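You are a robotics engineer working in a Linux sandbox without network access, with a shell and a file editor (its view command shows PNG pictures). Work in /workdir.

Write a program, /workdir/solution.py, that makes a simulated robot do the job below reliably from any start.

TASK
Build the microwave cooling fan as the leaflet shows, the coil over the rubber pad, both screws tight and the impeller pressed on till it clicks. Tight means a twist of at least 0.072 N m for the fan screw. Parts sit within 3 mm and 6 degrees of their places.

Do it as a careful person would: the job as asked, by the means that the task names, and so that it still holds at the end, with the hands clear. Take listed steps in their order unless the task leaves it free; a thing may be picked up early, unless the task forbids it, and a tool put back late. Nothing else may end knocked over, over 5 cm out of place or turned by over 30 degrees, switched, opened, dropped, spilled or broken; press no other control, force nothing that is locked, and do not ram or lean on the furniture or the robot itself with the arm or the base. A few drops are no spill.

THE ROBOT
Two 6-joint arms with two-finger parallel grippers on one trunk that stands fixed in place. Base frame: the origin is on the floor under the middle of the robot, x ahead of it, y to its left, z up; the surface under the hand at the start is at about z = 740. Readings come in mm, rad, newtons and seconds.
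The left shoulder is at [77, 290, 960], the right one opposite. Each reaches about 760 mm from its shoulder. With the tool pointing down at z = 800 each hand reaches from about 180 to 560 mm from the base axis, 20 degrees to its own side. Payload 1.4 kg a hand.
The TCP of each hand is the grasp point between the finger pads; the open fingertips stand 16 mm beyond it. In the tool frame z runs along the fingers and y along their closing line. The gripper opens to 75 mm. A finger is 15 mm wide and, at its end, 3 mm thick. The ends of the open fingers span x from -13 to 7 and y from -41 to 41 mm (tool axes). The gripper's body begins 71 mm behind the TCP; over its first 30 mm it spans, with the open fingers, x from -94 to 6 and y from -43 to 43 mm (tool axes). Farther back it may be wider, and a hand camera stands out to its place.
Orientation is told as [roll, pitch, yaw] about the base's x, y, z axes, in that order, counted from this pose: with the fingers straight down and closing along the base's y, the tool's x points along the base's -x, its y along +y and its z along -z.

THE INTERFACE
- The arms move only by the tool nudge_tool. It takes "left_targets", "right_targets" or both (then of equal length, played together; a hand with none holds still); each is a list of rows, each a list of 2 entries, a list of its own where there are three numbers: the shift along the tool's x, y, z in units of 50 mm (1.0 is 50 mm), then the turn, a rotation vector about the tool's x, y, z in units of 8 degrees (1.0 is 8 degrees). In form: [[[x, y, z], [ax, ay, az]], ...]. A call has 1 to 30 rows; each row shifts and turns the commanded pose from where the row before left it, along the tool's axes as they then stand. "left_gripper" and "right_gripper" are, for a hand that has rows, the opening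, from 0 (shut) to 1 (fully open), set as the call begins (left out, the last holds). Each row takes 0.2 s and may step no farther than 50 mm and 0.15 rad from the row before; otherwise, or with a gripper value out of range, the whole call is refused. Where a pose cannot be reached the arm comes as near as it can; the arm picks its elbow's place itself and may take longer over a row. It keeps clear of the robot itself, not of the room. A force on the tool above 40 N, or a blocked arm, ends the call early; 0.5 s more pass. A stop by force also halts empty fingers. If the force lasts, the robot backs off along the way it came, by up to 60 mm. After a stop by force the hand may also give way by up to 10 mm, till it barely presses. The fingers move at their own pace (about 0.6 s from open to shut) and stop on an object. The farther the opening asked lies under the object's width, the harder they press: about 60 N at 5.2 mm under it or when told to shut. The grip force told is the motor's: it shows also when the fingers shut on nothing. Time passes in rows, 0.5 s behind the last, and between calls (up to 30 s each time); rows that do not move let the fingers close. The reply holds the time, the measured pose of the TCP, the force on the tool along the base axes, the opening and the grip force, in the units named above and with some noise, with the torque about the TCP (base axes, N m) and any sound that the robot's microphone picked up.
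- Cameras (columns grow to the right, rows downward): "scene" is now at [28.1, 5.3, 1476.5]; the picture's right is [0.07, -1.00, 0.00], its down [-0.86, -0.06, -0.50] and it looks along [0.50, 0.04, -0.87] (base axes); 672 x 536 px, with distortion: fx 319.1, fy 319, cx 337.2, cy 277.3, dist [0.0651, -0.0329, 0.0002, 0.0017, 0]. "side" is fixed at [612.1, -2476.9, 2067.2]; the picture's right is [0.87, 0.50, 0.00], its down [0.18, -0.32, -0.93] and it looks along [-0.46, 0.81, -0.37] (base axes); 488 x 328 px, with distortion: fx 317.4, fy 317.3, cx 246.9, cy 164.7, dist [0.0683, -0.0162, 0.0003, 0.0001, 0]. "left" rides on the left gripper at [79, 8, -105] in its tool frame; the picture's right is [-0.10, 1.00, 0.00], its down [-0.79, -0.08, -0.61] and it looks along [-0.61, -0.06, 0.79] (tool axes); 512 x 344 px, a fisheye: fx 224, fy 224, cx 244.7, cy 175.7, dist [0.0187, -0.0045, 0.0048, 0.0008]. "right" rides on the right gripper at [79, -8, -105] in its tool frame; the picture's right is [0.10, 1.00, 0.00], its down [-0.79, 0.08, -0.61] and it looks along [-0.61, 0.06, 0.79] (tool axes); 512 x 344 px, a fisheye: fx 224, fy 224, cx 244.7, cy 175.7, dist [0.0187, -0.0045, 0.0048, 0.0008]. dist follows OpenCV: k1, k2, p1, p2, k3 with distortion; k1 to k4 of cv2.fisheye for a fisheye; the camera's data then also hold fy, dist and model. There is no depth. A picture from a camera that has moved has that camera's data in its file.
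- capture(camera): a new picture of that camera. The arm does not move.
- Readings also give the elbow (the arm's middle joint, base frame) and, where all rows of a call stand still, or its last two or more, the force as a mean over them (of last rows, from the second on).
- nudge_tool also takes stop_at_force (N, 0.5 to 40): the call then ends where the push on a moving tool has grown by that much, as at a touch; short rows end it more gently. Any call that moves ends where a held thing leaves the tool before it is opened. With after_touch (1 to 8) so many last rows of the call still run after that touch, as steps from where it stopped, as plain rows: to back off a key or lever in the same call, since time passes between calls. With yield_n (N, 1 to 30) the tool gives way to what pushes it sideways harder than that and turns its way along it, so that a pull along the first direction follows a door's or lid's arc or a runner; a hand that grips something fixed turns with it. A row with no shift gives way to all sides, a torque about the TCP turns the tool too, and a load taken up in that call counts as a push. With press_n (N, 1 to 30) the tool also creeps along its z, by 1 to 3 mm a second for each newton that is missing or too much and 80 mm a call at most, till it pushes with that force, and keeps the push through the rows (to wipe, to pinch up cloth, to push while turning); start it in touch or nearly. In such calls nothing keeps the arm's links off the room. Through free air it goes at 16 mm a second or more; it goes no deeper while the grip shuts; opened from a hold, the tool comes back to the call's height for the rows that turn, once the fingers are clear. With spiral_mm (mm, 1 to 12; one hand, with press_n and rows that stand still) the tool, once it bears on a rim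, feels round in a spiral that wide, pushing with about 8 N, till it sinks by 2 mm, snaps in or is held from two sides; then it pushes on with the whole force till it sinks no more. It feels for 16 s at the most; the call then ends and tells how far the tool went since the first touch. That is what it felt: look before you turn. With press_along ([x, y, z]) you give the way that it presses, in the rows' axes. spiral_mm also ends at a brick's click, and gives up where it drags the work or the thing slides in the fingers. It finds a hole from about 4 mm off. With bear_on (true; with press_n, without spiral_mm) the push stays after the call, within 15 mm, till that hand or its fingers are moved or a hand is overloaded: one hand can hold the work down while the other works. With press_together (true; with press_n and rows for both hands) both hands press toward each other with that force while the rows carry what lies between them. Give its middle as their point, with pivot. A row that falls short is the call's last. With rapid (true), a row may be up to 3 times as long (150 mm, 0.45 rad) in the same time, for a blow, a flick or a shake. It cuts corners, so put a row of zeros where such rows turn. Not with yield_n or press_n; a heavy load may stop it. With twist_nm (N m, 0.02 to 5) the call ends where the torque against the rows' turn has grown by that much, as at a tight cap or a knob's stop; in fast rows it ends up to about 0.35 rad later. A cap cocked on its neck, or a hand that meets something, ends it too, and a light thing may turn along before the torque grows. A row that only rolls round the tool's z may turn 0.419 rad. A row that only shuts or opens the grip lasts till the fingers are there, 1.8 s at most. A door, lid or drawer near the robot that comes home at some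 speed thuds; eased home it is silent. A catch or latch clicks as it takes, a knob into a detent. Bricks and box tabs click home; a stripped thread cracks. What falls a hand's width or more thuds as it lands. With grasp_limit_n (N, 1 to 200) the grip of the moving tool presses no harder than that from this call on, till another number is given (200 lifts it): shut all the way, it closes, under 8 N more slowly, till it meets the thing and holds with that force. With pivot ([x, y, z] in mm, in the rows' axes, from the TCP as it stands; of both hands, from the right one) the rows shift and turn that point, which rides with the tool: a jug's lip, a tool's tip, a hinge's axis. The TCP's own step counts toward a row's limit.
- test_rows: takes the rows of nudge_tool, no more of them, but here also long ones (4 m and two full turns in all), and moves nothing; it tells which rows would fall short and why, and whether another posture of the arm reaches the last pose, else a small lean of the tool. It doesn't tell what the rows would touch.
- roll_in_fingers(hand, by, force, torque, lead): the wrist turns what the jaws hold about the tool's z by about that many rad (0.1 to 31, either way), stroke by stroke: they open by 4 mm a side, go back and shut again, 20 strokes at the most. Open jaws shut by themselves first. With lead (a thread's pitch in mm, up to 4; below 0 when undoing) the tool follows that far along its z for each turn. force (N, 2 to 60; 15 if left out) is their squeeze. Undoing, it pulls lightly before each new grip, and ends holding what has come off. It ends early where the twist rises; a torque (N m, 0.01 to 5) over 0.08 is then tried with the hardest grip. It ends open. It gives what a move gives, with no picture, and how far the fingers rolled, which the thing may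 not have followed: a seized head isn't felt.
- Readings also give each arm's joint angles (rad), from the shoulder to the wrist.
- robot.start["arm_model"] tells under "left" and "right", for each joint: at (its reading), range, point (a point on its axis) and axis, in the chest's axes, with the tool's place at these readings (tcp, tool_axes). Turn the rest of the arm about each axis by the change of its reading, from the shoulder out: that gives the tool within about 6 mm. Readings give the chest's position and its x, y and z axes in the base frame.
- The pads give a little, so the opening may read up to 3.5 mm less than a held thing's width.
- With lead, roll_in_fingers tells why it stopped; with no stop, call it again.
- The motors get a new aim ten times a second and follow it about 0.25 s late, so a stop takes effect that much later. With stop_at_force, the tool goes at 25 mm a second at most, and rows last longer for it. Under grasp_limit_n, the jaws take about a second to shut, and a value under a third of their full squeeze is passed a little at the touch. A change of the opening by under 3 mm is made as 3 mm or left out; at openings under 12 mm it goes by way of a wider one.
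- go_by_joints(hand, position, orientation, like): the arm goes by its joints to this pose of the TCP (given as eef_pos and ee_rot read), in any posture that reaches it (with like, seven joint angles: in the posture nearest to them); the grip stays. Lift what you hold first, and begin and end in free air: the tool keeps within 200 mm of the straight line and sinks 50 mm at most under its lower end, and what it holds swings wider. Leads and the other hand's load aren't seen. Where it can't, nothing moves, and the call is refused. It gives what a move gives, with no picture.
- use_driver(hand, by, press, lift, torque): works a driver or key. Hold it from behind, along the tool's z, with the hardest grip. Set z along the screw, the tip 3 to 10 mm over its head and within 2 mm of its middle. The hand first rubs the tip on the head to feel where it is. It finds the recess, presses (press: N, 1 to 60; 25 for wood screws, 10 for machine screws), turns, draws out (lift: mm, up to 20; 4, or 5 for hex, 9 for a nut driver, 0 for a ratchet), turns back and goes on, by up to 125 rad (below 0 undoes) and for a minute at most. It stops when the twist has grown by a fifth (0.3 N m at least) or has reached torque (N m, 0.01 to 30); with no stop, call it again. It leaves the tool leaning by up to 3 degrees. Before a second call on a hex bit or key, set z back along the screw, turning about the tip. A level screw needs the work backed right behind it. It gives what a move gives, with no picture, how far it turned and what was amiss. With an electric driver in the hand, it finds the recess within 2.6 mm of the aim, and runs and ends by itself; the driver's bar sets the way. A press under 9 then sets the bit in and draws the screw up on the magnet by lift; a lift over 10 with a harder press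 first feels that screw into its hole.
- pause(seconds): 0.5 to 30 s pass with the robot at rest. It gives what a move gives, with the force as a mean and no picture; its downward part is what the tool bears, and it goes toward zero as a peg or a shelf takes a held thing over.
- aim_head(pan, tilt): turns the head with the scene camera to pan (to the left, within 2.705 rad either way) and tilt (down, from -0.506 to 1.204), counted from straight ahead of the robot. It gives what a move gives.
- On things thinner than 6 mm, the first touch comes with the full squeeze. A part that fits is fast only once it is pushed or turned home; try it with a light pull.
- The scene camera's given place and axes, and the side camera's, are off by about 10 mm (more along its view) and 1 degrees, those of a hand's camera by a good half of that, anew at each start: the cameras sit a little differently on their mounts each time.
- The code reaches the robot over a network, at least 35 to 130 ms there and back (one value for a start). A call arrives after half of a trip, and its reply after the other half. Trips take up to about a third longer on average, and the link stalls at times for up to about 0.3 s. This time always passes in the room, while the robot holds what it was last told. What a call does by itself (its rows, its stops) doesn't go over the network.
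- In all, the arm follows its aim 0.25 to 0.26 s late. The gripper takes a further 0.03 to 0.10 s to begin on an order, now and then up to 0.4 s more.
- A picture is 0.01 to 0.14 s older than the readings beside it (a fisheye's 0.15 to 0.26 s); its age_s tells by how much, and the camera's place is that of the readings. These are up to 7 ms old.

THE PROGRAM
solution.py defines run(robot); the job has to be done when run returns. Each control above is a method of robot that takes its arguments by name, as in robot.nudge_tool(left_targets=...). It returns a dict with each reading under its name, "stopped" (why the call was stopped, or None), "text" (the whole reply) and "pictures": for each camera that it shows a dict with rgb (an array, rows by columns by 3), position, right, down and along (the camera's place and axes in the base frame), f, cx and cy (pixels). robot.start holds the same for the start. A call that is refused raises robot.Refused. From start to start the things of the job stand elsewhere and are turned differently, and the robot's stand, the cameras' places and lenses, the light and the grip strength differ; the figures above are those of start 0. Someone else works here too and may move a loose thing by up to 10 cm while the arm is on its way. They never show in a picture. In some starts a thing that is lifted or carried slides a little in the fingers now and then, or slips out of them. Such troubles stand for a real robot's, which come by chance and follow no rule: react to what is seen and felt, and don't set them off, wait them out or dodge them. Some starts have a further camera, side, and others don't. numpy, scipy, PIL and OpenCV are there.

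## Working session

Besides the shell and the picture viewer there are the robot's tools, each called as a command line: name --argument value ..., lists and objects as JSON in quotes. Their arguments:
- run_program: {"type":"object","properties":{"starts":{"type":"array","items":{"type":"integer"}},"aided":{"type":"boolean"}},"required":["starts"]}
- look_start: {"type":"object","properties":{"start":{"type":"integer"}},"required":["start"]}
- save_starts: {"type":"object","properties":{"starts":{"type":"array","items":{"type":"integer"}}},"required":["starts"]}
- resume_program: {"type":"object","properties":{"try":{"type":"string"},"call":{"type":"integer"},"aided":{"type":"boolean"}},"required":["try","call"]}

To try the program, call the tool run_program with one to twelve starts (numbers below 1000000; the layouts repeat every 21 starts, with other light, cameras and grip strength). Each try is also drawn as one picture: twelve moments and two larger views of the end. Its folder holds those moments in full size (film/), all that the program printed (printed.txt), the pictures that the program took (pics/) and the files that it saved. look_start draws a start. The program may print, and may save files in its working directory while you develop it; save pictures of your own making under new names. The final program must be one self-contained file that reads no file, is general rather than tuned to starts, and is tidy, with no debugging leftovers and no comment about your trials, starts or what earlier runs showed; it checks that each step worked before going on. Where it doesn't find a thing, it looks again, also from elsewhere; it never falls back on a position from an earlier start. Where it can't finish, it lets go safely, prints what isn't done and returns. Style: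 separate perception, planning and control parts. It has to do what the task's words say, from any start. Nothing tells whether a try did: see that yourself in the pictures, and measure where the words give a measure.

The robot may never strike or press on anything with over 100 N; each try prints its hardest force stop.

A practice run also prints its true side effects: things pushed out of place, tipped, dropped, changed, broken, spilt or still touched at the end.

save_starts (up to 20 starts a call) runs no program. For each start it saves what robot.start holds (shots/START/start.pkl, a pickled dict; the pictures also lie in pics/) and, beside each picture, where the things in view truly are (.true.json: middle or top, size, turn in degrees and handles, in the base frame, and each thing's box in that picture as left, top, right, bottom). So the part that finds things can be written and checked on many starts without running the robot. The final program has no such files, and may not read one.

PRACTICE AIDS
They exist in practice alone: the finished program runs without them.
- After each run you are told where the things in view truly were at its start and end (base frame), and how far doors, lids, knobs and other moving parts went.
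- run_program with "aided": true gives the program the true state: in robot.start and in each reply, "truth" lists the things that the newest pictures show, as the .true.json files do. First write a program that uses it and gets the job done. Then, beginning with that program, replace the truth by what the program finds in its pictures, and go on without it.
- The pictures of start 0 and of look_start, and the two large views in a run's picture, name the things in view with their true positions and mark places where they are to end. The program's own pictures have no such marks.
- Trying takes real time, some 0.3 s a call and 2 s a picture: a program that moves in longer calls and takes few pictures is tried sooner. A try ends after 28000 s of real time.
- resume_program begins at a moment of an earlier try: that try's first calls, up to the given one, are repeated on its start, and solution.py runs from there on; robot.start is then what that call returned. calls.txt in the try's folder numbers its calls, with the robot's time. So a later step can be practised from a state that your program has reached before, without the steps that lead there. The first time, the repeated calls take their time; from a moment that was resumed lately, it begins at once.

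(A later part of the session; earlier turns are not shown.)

run_program --starts '[315,321,327,329,331,333,335,318,325,317,323]' --aided true

```text
start 315: the program ran to its end; ended at 1151 s after 602 calls; force stops 0; side effects: none; picture: runs/028_start315/film.png
truly, at the start (base frame, mm): fan base middle [529.0, -91.0, 776.0], turned 88.0 degrees; rubber grommet middle [321.0, -45.0, 745.0], turned 178.0 degrees; brass spacer middle [433.0, -152.0, 745.0], turned -34.0 degrees; brass spacer middle [373.0, 146.0, 745.0], turned -84.0 degrees; rubber grommet middle [701.0, 143.0, 745.0], turned 179.0 degrees; brass spacer middle [384.0, -315.0, 745.0], turned 168.0 degrees; brass spacer middle [383.0, 16.0, 745.0], turned 168.0 degrees; flat bearing bridge middle [427.0, -80.0, 744.0], turned 115.0 degrees; fan rotor middle [355.0, -276.0, 781.0], turned -178.0 degrees; fan stator middle [508.0, 253.0, 754.0], turned 85.0 degrees; blue bearing bridge middle [346.0, -117.0, 746.0], turned 45.0 degrees; fan impeller middle [564.0, -348.0, 753.0], turned -85.0 degrees; fan screw block middle [442.0, -350.0, 748.0], turned -90.0 degrees; stator rest middle [496.0, 160.0, 745.0], turned -90.0 degrees; green screwdriver middle [525.0, -462.0, 755.0], turned -18.0 degrees; rotor block middle [552.0, 40.0, 749.0], turned -90.0 degrees
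truly, at the end (base frame, mm): fan base middle [488.0, -108.0, 776.0], turned 60.0 degrees; rubber grommet middle [479.0, -128.0, 757.0], turned 128.0 degrees; brass spacer middle [501.0, -89.0, 775.0], turned 43.0 degrees; rubber grommet middle [501.0, -90.0, 757.0], turned 63.0 degrees; brass spacer middle [478.0, -128.0, 775.0], turned 141.0 degrees; brass spacer middle [479.0, -128.0, 803.0], turned -62.0 degrees; flat bearing bridge middle [489.0, -109.0, 766.0], turned 60.0 degrees; fan rotor middle [489.0, -109.0, 798.0], turned -162.0 degrees; fan stator middle [477.0, -102.0, 789.0], turned 60.0 degrees; blue bearing bridge middle [490.0, -109.0, 814.0], turned 60.0 degrees; thrust collar middle [601.0, -213.0, 745.0], turned 164.0 degrees; fan impeller middle [564.0, -348.0, 753.0], turned -85.0 degrees; fan screw middle [545.0, -135.0, 743.0], turned 120.0 degrees; fan screw middle [699.0, -57.0, 743.0], turned -21.0 degrees; stator rest middle [496.0, 160.0, 745.0], turned -90.0 degrees; rotor block middle [552.0, 40.0, 749.0], turned -90.0 degrees
Trouble: the flat bridge is not where it was.
Trouble: the base is not where it was.
Trouble: the screw is not where it was.
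Trouble: the screw is not where it was.
Trouble: the fingers did not get hold of the screw.
Trouble: the screw is not where it was.
Trouble: the screw is not where it was.
Trouble: the fingers did not get hold of the screw.
Trouble: the screw is not where it was.
CRASH

start 321: the program ran to its end; ended at 1087 s after 609 calls; force stops 0; side effects: none; picture: runs/028_start321/film.png
truly, at the start (base frame, mm): fan base middle [529.0, 38.0, 776.0], turned -24.0 degrees; rubber grommet middle [691.0, 188.0, 745.0], turned -86.0 degrees; brass spacer middle [386.0, 259.0, 745.0], turned 47.0 degrees; rubber grommet middle [479.0, -89.0, 745.0], turned -68.0 degrees; brass spacer middle [515.0, 193.0, 745.0], turned -155.0 degrees; brass spacer middle [410.0, 164.0, 745.0], turned 124.0 degrees; flat bearing bridge middle [437.0, 333.0, 744.0], turned 130.0 degrees; fan rotor middle [365.0, 148.0, 781.0], turned -178.0 degrees; fan stator middle [485.0, 429.0, 754.0], turned 54.0 degrees; blue bearing bridge middle [579.0, -94.0, 746.0], turned -169.0 degrees; fan impeller middle [627.0, -215.0, 753.0], turned 14.0 degrees; fan screw middle [408.0, -109.0, 743.0], turned -92.0 degrees; fan screw middle [397.0, 39.0, 743.0], turned 145.0 degrees; stator rest middle [546.0, 310.0, 745.0], turned -90.0 degrees; green screwdriver middle [483.0, -351.0, 755.0], turned 5.0 degrees; rotor block middle [602.0, 190.0, 749.0], turned -90.0 degrees
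truly, at the end (base frame, mm): fan base middle [491.0, 103.0, 776.0], turned -51.0 degrees; rubber grommet middle [503.0, 84.0, 757.0], turned -156.0 degrees; brass spacer middle [503.0, 84.0, 803.0], turned 22.0 degrees; rubber grommet middle [475.0, 118.0, 757.0], turned 23.0 degrees; brass spacer middle [475.0, 119.0, 803.0], turned 118.0 degrees; flat bearing bridge middle [489.0, 102.0, 766.0], turned 129.0 degrees; fan rotor middle [489.0, 102.0, 798.0], turned -10.0 degrees; fan stator middle [500.0, 111.0, 789.0], turned -51.0 degrees; blue bearing bridge middle [489.0, 102.0, 814.0], turned -51.0 degrees; thrust collar middle [489.0, 102.0, 825.0], turned -160.0 degrees; fan impeller middle [489.0, 103.0, 843.0], turned 58.0 degrees; fan screw middle [475.0, 119.0, 815.0], turned 178.0 degrees; fan screw middle [503.0, 84.0, 815.0], turned -155.0 degrees; green screwdriver middle [483.0, -351.0, 755.0], turned 5.0 degrees; stator rest middle [546.0, 310.0, 745.0], turned -90.0 degrees; fan screw block middle [492.0, -200.0, 748.0], turned -90.0 degrees
Trouble: the base is not where it was.
The fan is built.

start 327: the program ran to its end; ended at 1037 s after 571 calls; force stops 0; side effects: none; picture: runs/028_start327/film.png
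truly, at the start (base frame, mm): fan base middle [545.0, 30.0, 776.0], turned 90.0 degrees; rubber grommet middle [436.0, 234.0, 745.0], turned -117.0 degrees; brass spacer middle [428.0, 64.0, 745.0], turned 97.0 degrees; brass spacer middle [433.0, 14.0, 745.0], turned 6.0 degrees; brass spacer middle [347.0, 48.0, 745.0], turned -143.0 degrees; brass spacer middle [324.0, 407.0, 745.0], turned 155.0 degrees; flat bearing bridge middle [397.0, 154.0, 744.0], turned -119.0 degrees; fan rotor middle [489.0, 380.0, 781.0], turned -173.0 degrees; fan stator middle [343.0, 255.0, 754.0], turned 79.0 degrees; blue bearing bridge middle [566.0, -274.0, 746.0], turned 31.0 degrees; thrust collar middle [282.0, -151.0, 745.0], turned 128.0 degrees; fan impeller middle [556.0, -128.0, 753.0], turned 52.0 degrees; fan screw middle [375.0, -157.0, 744.0], turned 16.0 degrees; stator rest middle [496.0, 310.0, 745.0], turned -90.0 degrees; rotor block middle [552.0, 190.0, 749.0], turned -90.0 degrees; fan screw block middle [442.0, -200.0, 748.0], turned -90.0 degrees
truly, at the end (base frame, mm): fan base middle [516.0, 77.0, 776.0], turned 84.0 degrees; rubber grommet middle [516.0, 54.0, 757.0], turned 4.0 degrees; brass spacer middle [515.0, 54.0, 775.0], turned -120.0 degrees; brass spacer middle [516.0, 54.0, 803.0], turned -57.0 degrees; flat bearing bridge middle [517.0, 76.0, 766.0], turned -96.0 degrees; fan rotor middle [518.0, 76.0, 798.0], turned 0.0 degrees; fan stator middle [503.0, 78.0, 789.0], turned 84.0 degrees; blue bearing bridge middle [518.0, 77.0, 814.0], turned -96.0 degrees; thrust collar middle [518.0, 77.0, 825.0], turned -176.0 degrees; fan impeller middle [517.0, 78.0, 843.0], turned 77.0 degrees; fan screw middle [516.0, 54.0, 815.0], turned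 -125.0 degrees; fan screw middle [521.0, 99.0, 815.0], turned 141.0 degrees; green screwdriver middle [454.0, -353.0, 755.0], turned 7.0 degrees; stator rest middle [496.0, 310.0, 745.0], turned -90.0 degrees; fan screw block middle [442.0, -200.0, 748.0], turned -90.0 degrees
Trouble: the base is not where it was.
Trouble: the blue bridge is not where it was.
The fan is built.

start 329: the program ran to its end; ended at 1095 s after 611 calls; force stops 0; side effects: none; picture: runs/028_start329/film.png
truly, at the start (base frame, mm): fan base middle [547.0, -111.0, 776.0], turned 10.0 degrees; rubber grommet middle [323.0, 77.0, 745.0], turned -97.0 degrees; brass spacer middle [306.0, 217.0, 745.0], turned -35.0 degrees; brass spacer middle [353.0, -228.0, 745.0], turned 97.0 degrees; rubber grommet middle [434.0, 179.0, 745.0], turned -16.0 degrees; brass spacer middle [305.0, -2.0, 745.0], turned -108.0 degrees; flat bearing bridge middle [362.0, -125.0, 744.0], turned -133.0 degrees; fan rotor middle [345.0, 166.0, 781.0], turned -59.0 degrees; fan stator middle [424.0, 77.0, 755.0], turned 54.0 degrees; blue bearing bridge middle [418.0, -265.0, 746.0], turned -21.0 degrees; thrust collar middle [425.0, -81.0, 745.0], turned 127.0 degrees; fan impeller middle [548.0, -315.0, 753.0], turned 117.0 degrees; fan screw middle [339.0, -275.0, 744.0], turned 16.0 degrees; fan screw block middle [442.0, -350.0, 748.0], turned -90.0 degrees; stator rest middle [394.0, 26.0, 745.0], turned -100.0 degrees; rotor block middle [552.0, 40.0, 749.0], turned -90.0 degrees
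truly, at the end (base frame, mm): fan base middle [502.0, -160.0, 776.0], turned 20.0 degrees; rubber grommet middle [482.0, -170.0, 757.0], turned -102.0 degrees; brass spacer middle [482.0, -170.0, 803.0], turned -115.0 degrees; brass spacer middle [482.0, -170.0, 775.0], turned -79.0 degrees; brass spacer middle [524.0, -155.0, 803.0], turned -91.0 degrees; flat bearing bridge middle [503.0, -162.0, 766.0], turned 20.0 degrees; fan rotor middle [502.0, -162.0, 798.0], turned -174.0 degrees; fan stator middle [498.0, -149.0, 789.0], turned 19.0 degrees; blue bearing bridge middle [502.0, -162.0, 814.0], turned 20.0 degrees; thrust collar middle [502.0, -162.0, 825.0], turned 136.0 degrees; fan impeller middle [501.0, -162.0, 843.0], turned 134.0 degrees; fan screw middle [482.0, -170.0, 815.0], turned -85.0 degrees; fan screw middle [524.0, -155.0, 815.0], turned -143.0 degrees; fan screw block middle [442.0, -350.0, 748.0], turned -90.0 degrees; green screwdriver middle [525.0, -497.0, 755.0], turned 0.0 degrees
Trouble: the base is not where it was.
Trouble: the screw is not where it was.
The fan is built.

start 331: the program ran to its end; ended at 896 s after 522 calls; force stops 0; side effects: none; picture: runs/028_start331/film.png
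truly, at the start (base frame, mm): fan base middle [510.0, 18.0, 776.0], turned 162.0 degrees; rubber grommet middle [388.0, 5.0, 745.0], turned -162.0 degrees; brass spacer middle [518.0, -107.0, 745.0], turned -153.0 degrees; rubber grommet middle [469.0, -89.0, 745.0], turned -12.0 degrees; brass spacer middle [327.0, 49.0, 745.0], turned 72.0 degrees; brass spacer middle [360.0, 140.0, 745.0], turned 78.0 degrees; flat bearing bridge middle [426.0, 419.0, 744.0], turned -73.0 degrees; fan rotor middle [419.0, 249.0, 781.0], turned -56.0 degrees; fan stator middle [461.0, 428.0, 756.0], turned 11.0 degrees; blue bearing bridge middle [315.0, 88.0, 746.0], turned -179.0 degrees; thrust collar middle [480.0, 219.0, 745.0], turned -49.0 degrees; fan impeller middle [575.0, -231.0, 753.0], turned -180.0 degrees; fan screw middle [340.0, -2.0, 743.0], turned -102.0 degrees; fan screw block middle [442.0, -200.0, 748.0], turned -90.0 degrees; green screwdriver middle [408.0, -331.0, 755.0], turned -6.0 degrees; stator rest middle [496.0, 310.0, 745.0], turned -90.0 degrees
truly, at the end (base frame, mm): fan base middle [478.0, 64.0, 776.0], turned 160.0 degrees; rubber grommet middle [458.0, 74.0, 757.0], turned -77.0 degrees; fan rotor middle [478.0, 66.0, 798.0], turned -77.0 degrees; fan stator middle [473.0, 53.0, 789.0], turned 160.0 degrees; blue bearing bridge middle [478.0, 66.0, 814.0], turned -20.0 degrees; thrust collar middle [478.0, 66.0, 825.0], turned -64.0 degrees; fan impeller middle [478.0, 64.0, 843.0], turned -129.0 degrees; fan screw middle [500.0, 58.0, 815.0], turned -61.0 degrees; fan screw middle [457.0, 74.0, 815.0], turned 156.0 degrees; green screwdriver middle [408.0, -331.0, 755.0], turned -6.0 degrees; stator rest middle [496.0, 310.0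, 745.0], turned -90.0 degrees; fan screw block middle [442.0, -200.0, 748.0], turned -90.0 degrees
The fan is built.

start 333: the program ran to its end; ended at 1068 s after 612 calls; force stops 0; side effects: none; picture: runs/028_start333/film.png
truly, at the start (base frame, mm): fan base middle [545.0, 25.0, 776.0], turned -179.0 degrees; rubber grommet middle [622.0, 241.0, 745.0], turned -59.0 degrees; brass spacer middle [302.0, 234.0, 745.0], turned -171.0 degrees; brass spacer middle [572.0, -126.0, 745.0], turned -81.0 degrees; rubber grommet middle [302.0, 187.0, 745.0], turned -136.0 degrees; brass spacer middle [396.0, 59.0, 745.0], turned 83.0 degrees; brass spacer middle [387.0, 149.0, 745.0], turned -84.0 degrees; flat bearing bridge middle [322.0, 299.0, 744.0], turned -60.0 degrees; fan rotor middle [440.0, 127.0, 781.0], turned -130.0 degrees; fan stator middle [419.0, 253.0, 754.0], turned 72.0 degrees; blue bearing bridge middle [319.0, 120.0, 746.0], turned 167.0 degrees; thrust collar middle [442.0, 15.0, 745.0], turned -124.0 degrees; fan impeller middle [321.0, -101.0, 753.0], turned 8.0 degrees; fan screw block middle [442.0, -150.0, 748.0], turned -90.0 degrees; rotor block middle [552.0, 240.0, 749.0], turned -90.0 degrees; stator rest middle [496.0, 360.0, 745.0], turned -90.0 degrees
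truly, at the end (base frame, mm): fan base middle [486.0, 117.0, 776.0], turned 171.0 degrees; fan rotor middle [486.0, 120.0, 798.0], turned -150.0 degrees; fan stator middle [484.0, 106.0, 789.0], turned 171.0 degrees; blue bearing bridge middle [486.0, 119.0, 814.0], turned -9.0 degrees; fan impeller middle [486.0, 118.0, 843.0], turned -123.0 degrees; fan screw middle [464.0, 123.0, 815.0], turned 140.0 degrees; stator rest middle [496.0, 360.0, 745.0], turned -90.0 degrees; green screwdriver middle [506.0, -262.0, 755.0], turned -19.0 degrees; fan screw block middle [442.0, -150.0, 748.0], turned -90.0 degrees; rotor block middle [552.0, 240.0, 749.0], turned -90.0 degrees
Trouble: the base is not where it was.
Trouble: the fingers did not get hold of the grommet.
Trouble: the base is not where it was.
Trouble: the fingers did not get hold of the screw.
Trouble: the fingers did not get hold of the screw.
Trouble: the fingers did not get hold of the screw.
The fan is built.

start 335: the program ran to its end; ended at 995 s after 561 calls; force stops 0; side effects: none; picture: runs/028_start335/film.png
truly, at the start (base frame, mm): fan base middle [512.0, 2.0, 776.0], turned -6.0 degrees; rubber grommet middle [365.0, 11.0, 745.0], turned -61.0 degrees; brass spacer middle [453.0, -135.0, 745.0], turned 43.0 degrees; brass spacer middle [359.0, 191.0, 745.0], turned 171.0 degrees; rubber grommet middle [397.0, 207.0, 745.0], turned -143.0 degrees; brass spacer middle [310.0, -32.0, 745.0], turned -154.0 degrees; flat bearing bridge middle [354.0, 291.0, 744.0], turned -119.0 degrees; fan rotor middle [453.0, 152.0, 781.0], turned -81.0 degrees; fan stator middle [318.0, 128.0, 754.0], turned -165.0 degrees; blue bearing bridge middle [328.0, -193.0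, 746.0], turned 73.0 degrees; thrust collar middle [407.0, 13.0, 745.0], turned 1.0 degrees; fan impeller middle [540.0, -236.0, 753.0], turned -81.0 degrees; fan screw block middle [442.0, -250.0, 748.0], turned -90.0 degrees; stator rest middle [496.0, 260.0, 745.0], turned -90.0 degrees; rotor block middle [552.0, 140.0, 749.0], turned -90.0 degrees; green screwdriver middle [437.0, -406.0, 755.0], turned 15.0 degrees
truly, at the end (base frame, mm): fan base middle [477.0, -60.0, 776.0], turned 20.0 degrees; rubber grommet middle [457.0, -70.0, 757.0], turned -84.0 degrees; brass spacer middle [500.0, -55.0, 775.0], turned -46.0 degrees; brass spacer middle [457.0, -71.0, 803.0], turned -97.0 degrees; rubber grommet middle [500.0, -55.0, 757.0], turned -112.0 degrees; brass spacer middle [458.0, -70.0, 775.0], turned 52.0 degrees; brass spacer middle [500.0, -55.0, 803.0], turned -73.0 degrees; flat bearing bridge middle [478.0, -62.0, 766.0], turned 20.0 degrees; fan rotor middle [478.0, -62.0, 798.0], turned -86.0 degrees; fan stator middle [474.0, -49.0, 789.0], turned 21.0 degrees; blue bearing bridge middle [479.0, -62.0, 814.0], turned 20.0 degrees; thrust collar middle [479.0, -62.0, 825.0], turned 152.0 degrees; fan impeller middle [480.0, -63.0, 843.0], turned -60.0 degrees; fan screw middle [499.0, -55.0, 815.0], turned 23.0 degrees; fan screw middle [457.0, -70.0, 815.0], turned -173.0 degrees; green screwdriver middle [437.0, -406.0, 755.0], turned 15.0 degrees
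Trouble: the base is not where it was.
The fan is built.

start 318: the program ran to its end; ended at 911 s after 517 calls; force stops 0; side effects: none; picture: runs/028_start318/film.png
truly, at the start (base frame, mm): fan base middle [467.0, 5.0, 776.0], turned -104.0 degrees; rubber grommet middle [524.0, -150.0, 745.0], turned 86.0 degrees; brass spacer middle [573.0, 8.0, 745.0], turned -78.0 degrees; brass spacer middle [621.0, 145.0, 745.0], turned -161.0 degrees; rubber grommet middle [421.0, 165.0, 745.0], turned 102.0 degrees; brass spacer middle [309.0, -1.0, 745.0], turned -4.0 degrees; brass spacer middle [490.0, -131.0, 745.0], turned -111.0 degrees; flat bearing bridge middle [386.0, 345.0, 744.0], turned -15.0 degrees; fan rotor middle [618.0, 49.0, 781.0], turned 17.0 degrees; fan stator middle [469.0, 292.0, 758.0], turned -36.0 degrees; blue bearing bridge middle [403.0, -116.0, 746.0], turned -20.0 degrees; thrust collar middle [619.0, -40.0, 745.0], turned -169.0 degrees; fan impeller middle [539.0, -234.0, 753.0], turned -12.0 degrees; fan screw middle [326.0, -118.0, 744.0], turned 144.0 degrees; stator rest middle [486.0, 249.0, 745.0], turned -89.0 degrees; rotor block middle [552.0, 140.0, 749.0], turned -90.0 degrees
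truly, at the end (base frame, mm): fan base middle [467.0, 5.0, 776.0], turned -104.0 degrees; rubber grommet middle [459.0, -17.0, 757.0], turned 104.0 degrees; brass spacer middle [460.0, -16.0, 803.0], turned -106.0 degrees; brass spacer middle [470.0, 28.0, 803.0], turned 104.0 degrees; rubber grommet middle [471.0, 27.0, 757.0], turned 91.0 degrees; brass spacer middle [471.0, 27.0, 775.0], turned 145.0 degrees; brass spacer middle [459.0, -16.0, 775.0], turned -104.0 degrees; flat bearing bridge middle [466.0, 6.0, 766.0], turned -104.0 degrees; fan rotor middle [465.0, 6.0, 798.0], turned -56.0 degrees; fan stator middle [479.0, 2.0, 789.0], turned -105.0 degrees; blue bearing bridge middle [466.0, 6.0, 814.0], turned -104.0 degrees; thrust collar middle [466.0, 6.0, 825.0], turned -83.0 degrees; fan impeller middle [465.0, 8.0, 843.0], turned 69.0 degrees; fan screw middle [471.0, 27.0, 815.0], turned 105.0 degrees; fan screw middle [460.0, -16.0, 815.0], turned 177.0 degrees; green screwdriver middle [424.0, -402.0, 755.0], turned 25.0 degrees
The fan is built.

start 325: the program ran to its end; ended at 1045 s after 575 calls; force stops 0; side effects: none; picture: runs/028_start325/film.png
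truly, at the start (base frame, mm): fan base middle [484.0, -38.0, 776.0], turned -93.0 degrees; brass spacer middle [427.0, 363.0, 745.0], turned 55.0 degrees; rubber grommet middle [504.0, 117.0, 745.0], turned -5.0 degrees; brass spacer middle [424.0, 221.0, 745.0], turned -105.0 degrees; brass spacer middle [535.0, -179.0, 745.0], turned -83.0 degrees; flat bearing bridge middle [611.0, 61.0, 744.0], turned 77.0 degrees; fan rotor middle [345.0, 280.0, 781.0], turned 162.0 degrees; fan stator middle [585.0, 282.0, 758.0], turned 110.0 degrees; blue bearing bridge middle [378.0, -100.0, 746.0], turned 107.0 degrees; thrust collar middle [349.0, 103.0, 745.0], turned 149.0 degrees; fan impeller middle [389.0, -269.0, 753.0], turned -21.0 degrees; fan screw middle [330.0, -106.0, 743.0], turned -70.0 degrees; stator rest middle [533.0, 255.0, 745.0], turned -94.0 degrees; fan screw block middle [492.0, -250.0, 748.0], turned -90.0 degrees; rotor block middle [602.0, 140.0, 749.0], turned -90.0 degrees; green screwdriver middle [480.0, -405.0, 755.0], turned -1.0 degrees
truly, at the end (base frame, mm): fan base middle [484.0, -38.0, 776.0], turned -93.0 degrees; rubber grommet middle [481.0, -60.0, 757.0], turned 62.0 degrees; brass spacer middle [482.0, -15.0, 803.0], turned -141.0 degrees; brass spacer middle [481.0, -61.0, 803.0], turned -35.0 degrees; rubber grommet middle [483.0, -16.0, 757.0], turned -65.0 degrees; brass spacer middle [483.0, -15.0, 775.0], turned -113.0 degrees; brass spacer middle [480.0, -61.0, 775.0], turned -172.0 degrees; flat bearing bridge middle [482.0, -37.0, 766.0], turned 87.0 degrees; fan rotor middle [482.0, -37.0, 798.0], turned 162.0 degrees; fan stator middle [496.0, -38.0, 789.0], turned -93.0 degrees; blue bearing bridge middle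 [482.0, -38.0, 814.0], turned 87.0 degrees; thrust collar middle [482.0, -38.0, 825.0], turned -37.0 degrees; fan impeller middle [480.0, -39.0, 843.0], turned -172.0 degrees; fan screw middle [483.0, -15.0, 815.0], turned 64.0 degrees; fan screw middle [481.0, -60.0, 815.0], turned -96.0 degrees; green screwdriver middle [480.0, -405.0, 755.0], turned -1.0 degrees
Trouble: the spacer is not where it was.
The fan is built.

start 317: the program ran to its end; ended at 1070 s after 612 calls; force stops 0; side effects: none; picture: runs/028_start317/film.png
truly, at the start (base frame, mm): fan base middle [528.0, -120.0, 776.0], turned 75.0 degrees; rubber grommet middle [412.0, -14.0, 745.0], turned -179.0 degrees; brass spacer middle [381.0, -130.0, 745.0], turned 8.0 degrees; brass spacer middle [479.0, 84.0, 745.0], turned -156.0 degrees; rubber grommet middle [608.0, 36.0, 745.0], turned 70.0 degrees; brass spacer middle [424.0, -120.0, 745.0], turned 161.0 degrees; brass spacer middle [623.0, 304.0, 745.0], turned -89.0 degrees; flat bearing bridge middle [352.0, 19.0, 744.0], turned -178.0 degrees; fan rotor middle [466.0, 155.0, 781.0], turned 77.0 degrees; fan stator middle [381.0, 238.0, 754.0], turned -5.0 degrees; blue bearing bridge middle [641.0, -70.0, 746.0], turned -64.0 degrees; thrust collar middle [349.0, -39.0, 745.0], turned 50.0 degrees; fan impeller middle [597.0, -295.0, 753.0], turned -63.0 degrees; fan screw block middle [492.0, -300.0, 748.0], turned -90.0 degrees; stator rest middle [546.0, 210.0, 745.0], turned -90.0 degrees; rotor block middle [602.0, 90.0, 749.0], turned -90.0 degrees
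truly, at the end (base frame, mm): fan base middle [528.0, -120.0, 776.0], turned 75.0 degrees; rubber grommet middle [525.0, -143.0, 757.0], turned 160.0 degrees; brass spacer middle [536.0, -99.0, 775.0], turned 39.0 degrees; brass spacer middle [525.0, -143.0, 803.0], turned -86.0 degrees; rubber grommet middle [536.0, -99.0, 757.0], turned 172.0 degrees; brass spacer middle [525.0, -143.0, 775.0], turned -21.0 degrees; brass spacer middle [536.0, -99.0, 803.0], turned 177.0 degrees; flat bearing bridge middle [530.0, -121.0, 766.0], turned -105.0 degrees; fan rotor middle [531.0, -121.0, 798.0], turned 134.0 degrees; fan stator middle [516.0, -117.0, 789.0], turned 75.0 degrees; blue bearing bridge middle [530.0, -121.0, 814.0], turned 75.0 degrees; thrust collar middle [530.0, -121.0, 825.0], turned 30.0 degrees; fan impeller middle [532.0, -121.0, 843.0], turned -38.0 degrees; fan screw middle [537.0, -99.0, 815.0], turned -74.0 degrees; fan screw middle [525.0, -143.0, 815.0], turned 31.0 degrees; green screwdriver middle [491.0, -437.0, 755.0], turned -22.0 degrees
Trouble: the grommet is not where it was.
Trouble: the right hand has lost its hold.
Trouble: the screw is not where it was.
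The fan is built.

start 323: the program ran to its end; ended at 1142 s after 652 calls; force stops 0; side effects: none; picture: runs/028_start323/film.png
truly, at the start (base frame, mm): fan base middle [494.0, 92.0, 776.0], turned 107.0 degrees; rubber grommet middle [548.0, 333.0, 745.0], turned 27.0 degrees; brass spacer middle [691.0, 178.0, 745.0], turned 96.0 degrees; brass spacer middle [394.0, 91.0, 745.0], turned -130.0 degrees; rubber grommet middle [347.0, 336.0, 745.0], turned -120.0 degrees; brass spacer middle [623.0, 182.0, 745.0], turned -69.0 degrees; flat bearing bridge middle [398.0, 422.0, 744.0], turned -120.0 degrees; fan rotor middle [341.0, 132.0, 781.0], turned 48.0 degrees; fan stator middle [447.0, 247.0, 754.0], turned -54.0 degrees; blue bearing bridge middle [650.0, -6.0, 746.0], turned 22.0 degrees; thrust collar middle [436.0, 318.0, 745.0], turned -153.0 degrees; fan impeller middle [614.0, -117.0, 753.0], turned 81.0 degrees; fan screw middle [406.0, -43.0, 744.0], turned -75.0 degrees; fan screw block middle [492.0, -100.0, 748.0], turned -90.0 degrees; rotor block middle [602.0, 290.0, 749.0], turned -90.0 degrees; stator rest middle [546.0, 410.0, 745.0], turned -90.0 degrees
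truly, at the end (base frame, mm): fan base middle [483.0, 113.0, 776.0], turned 124.0 degrees; brass spacer middle [498.0, 96.0, 775.0], turned -159.0 degrees; rubber grommet middle [497.0, 96.0, 757.0], turned 76.0 degrees; flat bearing bridge middle [485.0, 115.0, 766.0], turned 124.0 degrees; fan stator middle [473.0, 107.0, 789.0], turned 123.0 degrees; blue bearing bridge middle [485.0, 114.0, 814.0], turned 124.0 degrees; fan impeller middle [486.0, 115.0, 843.0], turned -20.0 degrees; green screwdriver middle [488.0, -248.0, 755.0], turned 9.0 degrees; stator rest middle [546.0, 410.0, 745.0], turned -90.0 degrees
Trouble: the base is not where it was.
Trouble: the screw is not where it was.
The fan is built.
```

```bash
cd /workdir && grep -h "tow\|haul\|TROUBLE" runs/028_start333/say.txt | cut -c1-220 | head -60
```

```text
[67] PLAN haul left cost 0.7 [ 6. 90.] tilt 0.40
    tow [74] force 2.0 [ 0.09  0.29 -0.57] [-12.  -5.  -0.] strain [ 36. -61.  27.  -3. -14.  35.] [7.9, -9.3, -2.1] [([545.0, 25.0, 776.0], -179.0, 0)]
    tow [75] force 2.8 [ 0.04  0.33 -0.68] [-19.  -7.  -1.] strain [ 39. -58.  10.  17. -31.  39.] [8.7, -10.1, -3.1] [([545.0, 25.0, 776.0], -179.0, 0)]
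    tow [76] force 3.6 [ 0.02  0.19 -0.85] [-21.  -8.  -4.] strain [ 44. -62.   7.  25. -47.  40.] [5.5, -9.1, -4.1] [([545.0, 25.0, 776.0], -179.0, 0)]
    tow [77] force 4.4 [-0.04  0.58 -0.84] [-20.  -6.  -6.] strain [ 48. -67.   6.  28. -61.  40.] [4.6, -9.1, -4.4] [([544.0, 26.0, 776.0], -180.0, 0)]
    tow [78] force 5.2 [-1.21  3.47 -0.69] [-15.   3. -10.] strain [ 49. -71.   8.  20. -77.  36.] [5.5, -8.1, -9.0] [([543.0, 28.0, 776.0], 178.0, 0)]
    tow [79] force 5.7 [-3.36  8.65 -0.74] [-6. 13. -8.] strain [ 50. -79.  19.  -1. -82.  38.] [8.4, -9.9, -4.8] [([541.0, 32.0, 776.0], 175.0, 0)]
    tow [80] force 5.8 [-4.14 10.72 -0.45] [-13.   3. -11.] strain [ 55. -78.  13.  11. -87.  40.] [8.2, -12.3, -5.1] [([540.0, 33.0, 776.0], 174.0, 0)]
    tow [81] force 6.4 [-5.07 14.01 -0.96] [ -8.   5. -22.] strain [ 58. -82.  13.   7. -99.  29.] [4.7, -10.4, -5.3] [([539.0, 36.0, 776.0], 172.0, 0)]
    tow [82] force 6.8 [-5.16 18.25 -0.73] [ -6.   6. -24.] strain [  58.  -87.   18.   -0. -107.   27.] [5.3, -10.5, -6.4] [([538.0, 40.0, 776.0], 171.0, 0)]
    tow [83] force 7.2 [-5.07 24.47 -0.77] [ -3.   9. -20.] strain [  57.  -89.   17.   -5. -111.   29.] [6.0, -10.0, -6.1] [([538.0, 46.0, 776.0], 170.0, 0)]
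    tow [84] force 7.2 [-5.37 30.77 -0.78] [ -1.   9. -18.] strain [  59.  -87.   13.   -8. -110.   31.] [6.0, -10.0, -5.6] [([538.0, 52.0, 776.0], 170.0, 0)]
    tow [85] force 7.3 [-4.65 38.62 -0.89] [  0.   7. -16.] strain [  57.  -87.   11.  -12. -111.   31.] [6.7, -11.0, -6.3] [([538.0, 60.0, 776.0], 169.0, 0)]
    tow [86] force 7.2 [-3.71 47.05 -1.07] [ -1.   5. -13.] strain [  55.  -83.    3.   -9. -109.   32.] [7.9, -10.1, -4.1] [([539.0, 68.0, 776.0], 169.0, 0)]
    tow [87] force 7.0 [-2.74 54.96 -1.01] [ -1.   6. -12.] strain [  55.  -84.    7.  -17. -106.   33.] [7.7, -10.1, -4.9] [([540.0, 76.0, 776.0], 169.0, 0)]
    tow [88] force 6.9 [-2.11 61.75 -0.8 ] [ -0.   7. -13.] strain [  57.  -85.   10.  -26. -104.   34.] [6.9, -9.5, -6.5] [([540.0, 82.0, 776.0], 168.0, 0)]
    tow [89] force 6.9 [-1.18 67.54 -1.04] [ -1.   5. -12.] strain [  59.  -86.    8.  -29. -104.   37.] [6.4, -8.8, -7.5] [([541.0, 88.0, 776.0], 168.0, 0)]
    tow [90] force 7.1 [-0.07 75.88 -1.25] [ -1.   5. -11.] strain [  55.  -83.   -2.  -29. -108.   34.] [6.7, -9.4, -6.5] [([541.0, 96.0, 776.0], 167.0, 0)]
    tow [91] force 6.9 [ 0.98 82.04 -1.23] [ -1.   6. -12.] strain [  59.  -83.    2.  -37. -105.   36.] [5.2, -8.9, -6.1] [([542.0, 102.0, 776.0], 167.0, 0)]
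    tow [92] force 7.0 [ 1.29 83.4  -0.94] [ -2.   6. -15.] strain [  69.  -61.  -11.  -42. -105.   44.] [3.0, -9.0, -3.9] [([542.0, 104.0, 776.0], 166.0, 0)]
    tow [93] force 7.7 [ 1.67 86.19 -1.48] [ -1.  11. -23.] strain [  69.  -59.  -21.  -52. -122.   36.] [-2.2, -8.4, -4.7] [([542.0, 106.0, 776.0], 165.0, 0)]
    tow [94] force 8.2 [ 1.91 89.68 -1.28] [  2.  15. -24.] strain [  71.  -30.  -48.  -71. -128.   36.] [-9.3, -4.9, -0.2] [([543.0, 109.0, 776.0], 164.0, 0)]
[98] TROUBLE the base is not where it was
[116] TROUBLE the fingers did not get hold of the grommet
[262] PLAN haul left cost 1.0 [-66.   0.] tilt 0.60
    tow [270] force 2.0 [ 0.15  0.82 -0.66] [ -9. -29.  11.] strain [-23. -60.  23.  49.  -6. -11.] [9.8, -2.1, -4.9] [([546.0, 117.0, 776.0], 164.0, 0)]
    tow [271] force 2.7 [ 0.14  0.77 -0.71] [ -9. -33.  13.] strain [-22. -62.  20.  64.   2.  -8.] [10.7, -1.1, -5.4] [([546.0, 117.0, 776.0], 164.0, 0)]
    tow [272] force 3.5 [ 0.31  0.67 -0.51] [-10. -34.  16.] strain [-24. -65.  21.  76.   7.  -6.] [10.5, -2.0, -8.3] [([546.0, 117.0, 776.0], 164.0, 0)]
    tow [273] force 4.4 [-0.01  0.74 -0.56] [-10. -33.  19.] strain [-25. -67.  19.  87.  12.  -4.] [9.7, -0.7, -5.5] [([545.0, 117.0, 776.0], 164.0, 0)]
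    tow [274] force 5.1 [-0.38  0.84 -0.61] [-10. -33.  20.] strain [-27. -71.  20.  97.  17.  -3.] [11.6, -1.4, -6.5] [([545.0, 117.0, 776.0], 164.0, 0)]
    tow [275] force 5.9 [-0.81  1.11 -0.58] [ -9. -31.  20.] strain [-29. -74.  22. 105.  21.  -3.] [11.3, -1.3, -8.0] [([545.0, 117.0, 776.0], 164.0, 0)]
    tow [276] force 6.7 [-2.42  1.52 -0.72] [ -7. -26.  20.] strain [-31. -76.  23. 109.  26.  -3.] [12.4, -0.6, -7.8] [([543.0, 118.0, 776.0], 164.0, 0)]
    tow [277] force 7.4 [-5.52  1.64 -0.6 ] [ -4. -18.  20.] strain [-31. -79.  28. 104.  30.  -2.] [11.9, -1.8, -7.1] [([540.0, 118.0, 776.0], 163.0, 0)]
    tow [278] force 7.8 [-11.51   2.36  -0.21] [-1. -8. 19.] strain [-31. -76.  28.  95.  32.  -2.] [12.4, -1.9, -7.0] [([534.0, 119.0, 776.0], 163.0, 0)]
    tow [279] force 7.9 [-18.79   2.92   0.03] [ 0.  0. 19.] strain [-32. -76.  32.  82.  34.  -1.] [13.1, -2.0, -7.7] [([526.0, 119.0, 776.0], 163.0, 0)]
    tow [280] force 7.9 [-27.24   3.74   0.05] [ 1.  3. 16.] strain [-33. -72.  29.  77.  35.  -4.] [12.1, -1.1, -7.7] [([518.0, 120.0, 776.0], 163.0, 0)]
    tow [281] force 7.7 [-33.64   4.31  -0.06] [-3.  3. 21.] strain [-38. -76.  36.  68.  38.  -3.] [12.3, -1.4, -7.4] [([512.0, 120.0, 776.0], 163.0, 0)]
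    tow [282] force 7.8 [-41.51   4.12   0.22] [-2.  1. 23.] strain [-37. -71.  27.  67.  50.  -0.] [11.1, -0.7, -7.3] [([505.0, 120.0, 776.0], 165.0, 0)]
    tow [283] force 7.7 [-48.88   3.62   0.1 ] [-1.  1. 19.] strain [-40. -71.  26.  58.  55.  -7.] [11.7, 0.1, -6.0] [([497.0, 120.0, 776.0], 166.0, 0)]
    tow [284] force 7.6 [-55.57   2.81   0.1 ] [-1. -0. 20.] strain [-45. -71.  23.  42.  68. -11.] [11.9, 1.3, -6.4] [([491.0, 119.0, 776.0], 168.0, 0)]
    tow [285] force 7.7 [-61.82  -0.1    0.07] [-4.  4. 18.] strain [-54. -73.  11.   0.  88. -21.] [10.1, 3.1, -6.5] [([486.0, 117.0, 776.0], 171.0, 0)]
[289] TROUBLE the base is not where it was
[431] TROUBLE the fingers did not get hold of the screw
[444] TROUBLE the fingers did not get hold of the screw
[455] TROUBLE the fingers did not get hold of the screw
```

View /workdir/runs/028_start333/film.png

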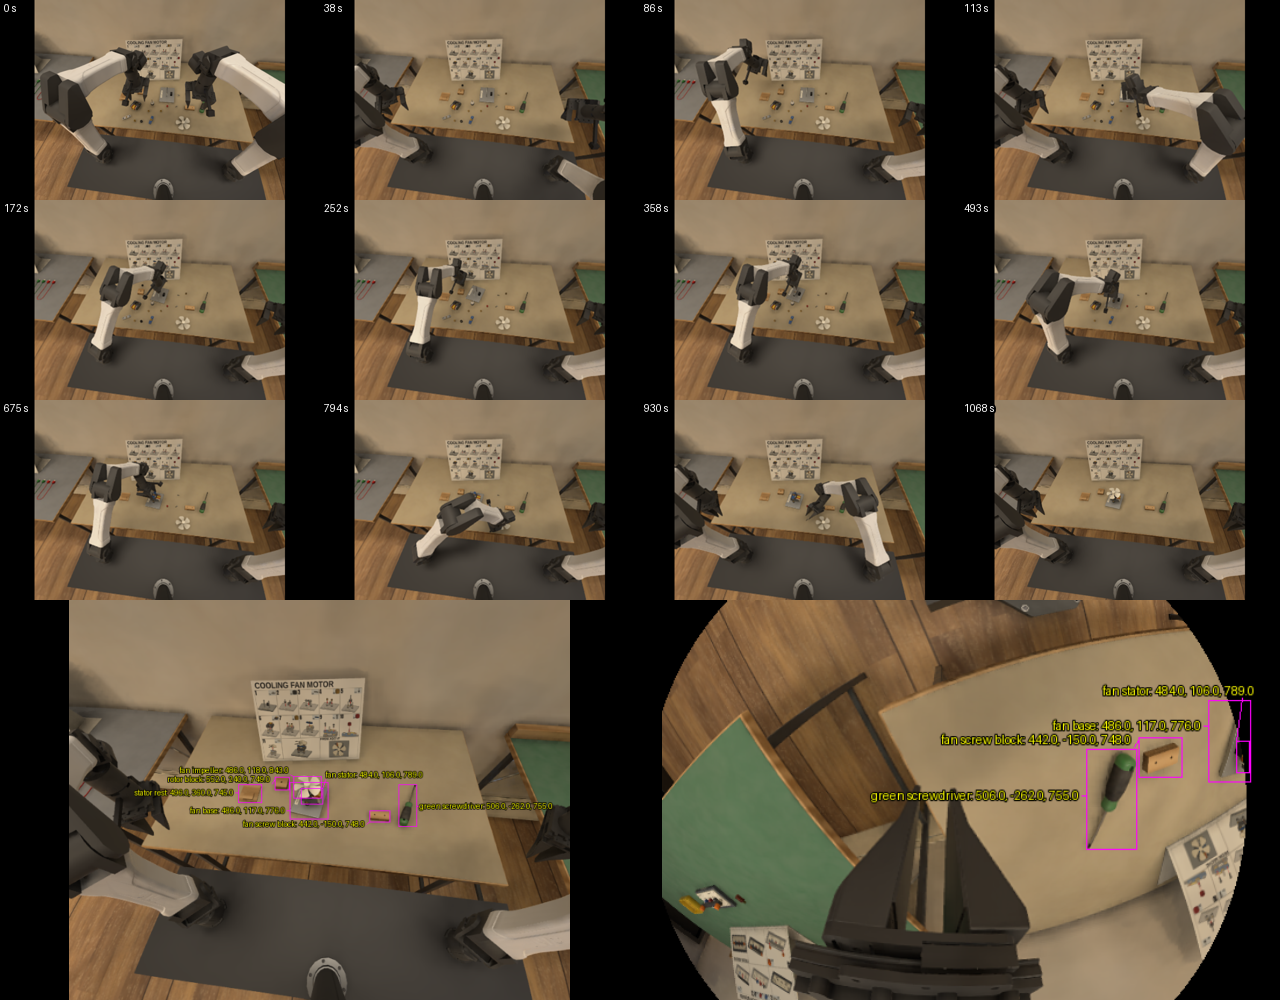

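```bash
cd /workdir && python dev/h1.py 028 2>&1 | cut -c1-200 | head -70
```

```text
028_317 484   tilt 0.60 err [+0.4 -1.0 +0.9] ab  0.8 open 7.8 | t 80>79>79 dyaw   -1 move [0 0] z 3>3
028_331 454   tilt 0.60 err [+0.6 +1.8 +0.9] ab  1.8 open 7.9 | t 79>79>79 dyaw    0 move [0 0] z 4>4
028_318 386   tilt 0.60 err [+0.9 -1.0 +1.2] ab  0.9 open 7.8 | t 80>80>80 dyaw    0 move [0 0] z 3>3
028_321 485   tilt 0.60 err [-1.0 -0.3 +0.2] ab -0.7 open 8.2 | t 79>80>80 dyaw    0 move [0 0] z 3>3
028_323 560   tilt 0.60 err [+0.4 -0.7 +1.5] ab  3.4 open 7.7 | t 80>80>80 dyaw    0 move [0 0] z 3>3
028_325 446   tilt 0.60 err [-0.3 +0.5 +0.0] ab  0.2 open 7.6 | t 80>80>80 dyaw    0 move [0 0] z 3>3
028_325 508   tilt 0.60 err [+0.6 +1.0 +0.5] ab  1.4 open 7.8 | t 80>80>80 dyaw   -1 move [0 0] z 3>3
028_327 432   tilt 0.60 err [-0.3 -0.5 +0.4] ab -1.3 open 8.1 | t 78>78>78 dyaw    0 move [0 0] z 4>4
028_327 476   tilt 0.60 err [+0.7 -1.0 +0.8] ab  2.4 open 7.6 | t 80>80>80 dyaw    0 move [0 0] z 4>4
028_329 430   tilt 0.60 err [-0.4 -0.6 +0.7] ab  0.3 open 8.3 | t 80>80>80 dyaw    0 move [0 0] z 4>4
028_329 535   tilt 0.60 err [-0.2 -0.5 +0.4] ab  0.3 open 8.3 | t 80>80>80 dyaw    0 move [0 0] z 3>3
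028_333 431   tilt 0.60 err [-1.1 +2.1 -0.6] ab  5.4 open 0.2 | t 80>80>80 dyaw    0 move [0 0] z 3>3
028_333 488   tilt 0.60 err [-0.7 +0.6 +0.0] ab -1.1 open 7.8 | t 80>80>80 dyaw   -1 move [0 0] z 3>3
028_333 536   tilt 0.60 err [+0.1 -1.8 +0.2] ab  2.1 open 8.5 | t 80>80>80 dyaw    0 move [0 0] z 3>3
028_335 494   tilt 0.60 err [+0.1 -1.0 +0.5] ab  0.8 open 8.1 | t 80>80>80 dyaw    0 move [0 0] z 4>4
028_318 444   tilt 0.60 err [-0.5 +0.2 -0.3] ab  1.1 open 7.7 | t 81>81>81 dyaw    0 move [0 0] z 5>5
028_321 528   tilt 0.60 err [+0.2 -0.1 +0.8] ab  0.3 open 8.6 | t 82>82>82 dyaw    0 move [0 0] z 4>4
028_323 474   tilt 0.60 err [+0.5 +1.4 +0.8] ab  1.3 open 7.8 | t 82>82>82 dyaw    0 move [ 0 -1] z 4>4
028_335 441   tilt 0.60 err [-0.6 +0.9 -0.3] ab  0.7 open 8.4 | t 82>82>82 dyaw    0 move [0 0] z 5>5
028_331 411   tilt 0.60 err [-0.6 -0.3 -0.1] ab -0.0 open 7.9 | t 83>83>83 dyaw    0 move [0 0] z 4>4
028_317 549   tilt 0.60 err [-0.3 +0.7 +0.2] ab  2.5 open 7.8 | t 84>84>84 dyaw    0 move [0 0] z 5>5
028_315 573 R tilt 0.10 err [-0.9 +0.3 +0.4] ab -0.3 open 0.0 | t 79>79>79 dyaw    0 move [0 0] z 4>4
028_323 457 R tilt 0.00 err [+1.2 +0.7 +0.2] ab  1.2 open 8.3 | t 79>79>79 dyaw    0 move [0 0] z 4>4
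028_323 540 R tilt 0.20 err [-0.9 -0.7 +0.2] ab -0.0 open 8.0 | t 79>79>79 dyaw    0 move [0 0] z 4>4
028_329 410 R tilt 0.40 err [+0.7 +0.7 +0.3] ab  0.5 open 7.9 | t 79>79>79 dyaw    0 move [0 0] z 4>4
028_331 391 R tilt 0.00 err [+0.9 +0.1 +0.1] ab -0.1 open 7.6 | t 80>79>79 dyaw    1 move [0 0] z 3>4
028_331 437 R tilt 0.20 err [-1.8 +0.4 +0.4] ab -0.7 open 7.6 | t 79>79>79 dyaw   -1 move [0 0] z 4>4
028_333 409 R tilt 0.00 err [-0.2 +0.4 +0.0] ab  0.3 open 8.0 | t 79>79>79 dyaw    0 move [0 0] z 5>5
028_335 425 R tilt 0.10 err [+0.7 -0.2 +0.1] ab -0.2 open 7.8 | t 79>79>79 dyaw    0 move [0 0] z 3>3
028_315 481 R tilt 0.70 err [+0.0 -2.8 +0.1] ab  0.3 open 0.0 | t 80>80>80 dyaw    0 move [0 0] z 3>3
028_318 369 R tilt 0.20 err [-1.7 +0.0 +0.5] ab  0.3 open 8.0 | t 80>80>80 dyaw    0 move [0 0] z 3>3
028_325 471 R tilt 0.30 err [+0.6 -0.6 +0.3] ab  1.0 open 7.8 | t 80>78>78 dyaw  -11 move [ 0 -3] z 3>4
028_325 491 R tilt 0.00 err [-1.0 +1.1 +0.1] ab -0.7 open 7.8 | t 80>80>80 dyaw   -1 move [0 0] z 3>3
028_327 414 R tilt 0.20 err [+1.6 +0.7 -0.2] ab  1.0 open 7.8 | t 80>80>80 dyaw    0 move [0 0] z 3>3
028_327 458 R tilt 0.20 err [-0.3 -1.1 +0.1] ab  0.6 open 7.8 | t 78>78>78 dyaw    0 move [-1  0] z 4>4
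028_329 464 R tilt 0.60 err [+1.5 +1.0 -0.7] ab  1.5 open 7.9 | t 80>80>80 dyaw    0 move [0 0] z 3>3
028_329 518 R tilt 0.00 err [+0.6 -0.3 +0.0] ab -0.1 open 7.9 | t 80>80>80 dyaw    0 move [0 0] z 3>3
028_333 455 R tilt 0.30 err [-0.2 -0.2 +1.6] ab  5.4 open 0.5 | t 80>80>80 dyaw    0 move [0 0] z 3>3
028_333 518 R tilt 0.40 err [+1.3 +0.1 +0.8] ab  0.9 open 8.0 | t 80>80>80 dyaw    0 move [0 0] z 6>6
028_318 428 R tilt 0.20 err [+0.4 +0.3 +0.2] ab -0.0 open 8.3 | t 77>77>77 dyaw    0 move [0 0] z 4>4
028_335 476 R tilt 0.00 err [+1.8 +0.6 +0.1] ab  0.1 open 7.8 | t 80>80>77 dyaw    0 move [0 0] z 3>3
028_333 467 R tilt 0.20 err [+0.8 +0.2 +0.7] ab  5.4 open 8.0 | t 82>82>82 dyaw    0 move [0 0] z 4>4
028_317 467 R tilt 0.20 err [+0.1 -0.2 +0.2] ab -1.1 open 8.2 | t 85>85>85 dyaw    0 move [0 0] z 4>4
028_333 444 R tilt 0.00 err [-0.1 +0.2 +1.9] ab  5.4 open 0.0 | t 85>85>85 dyaw    0 move [0 0] z 4>4
028_323 519 R tilt 0.70 err [-2.2 -3.4 +2.3] ab -0.9 open 3.6 | t 87>87>87 dyaw    0 move [0 0] z 4>4
028_325 429 R tilt 0.30 err [+0.5 +0.1 -0.1] ab -0.2 open 7.8 | t 87>86>87 dyaw    0 move [0 0] z 5>5
028_321 510 R tilt 0.20 err [+0.2 -0.0 +0.0] ab -0.2 open 8.6 | t 89>89>89 dyaw    0 move [0 0] z 6>6
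```

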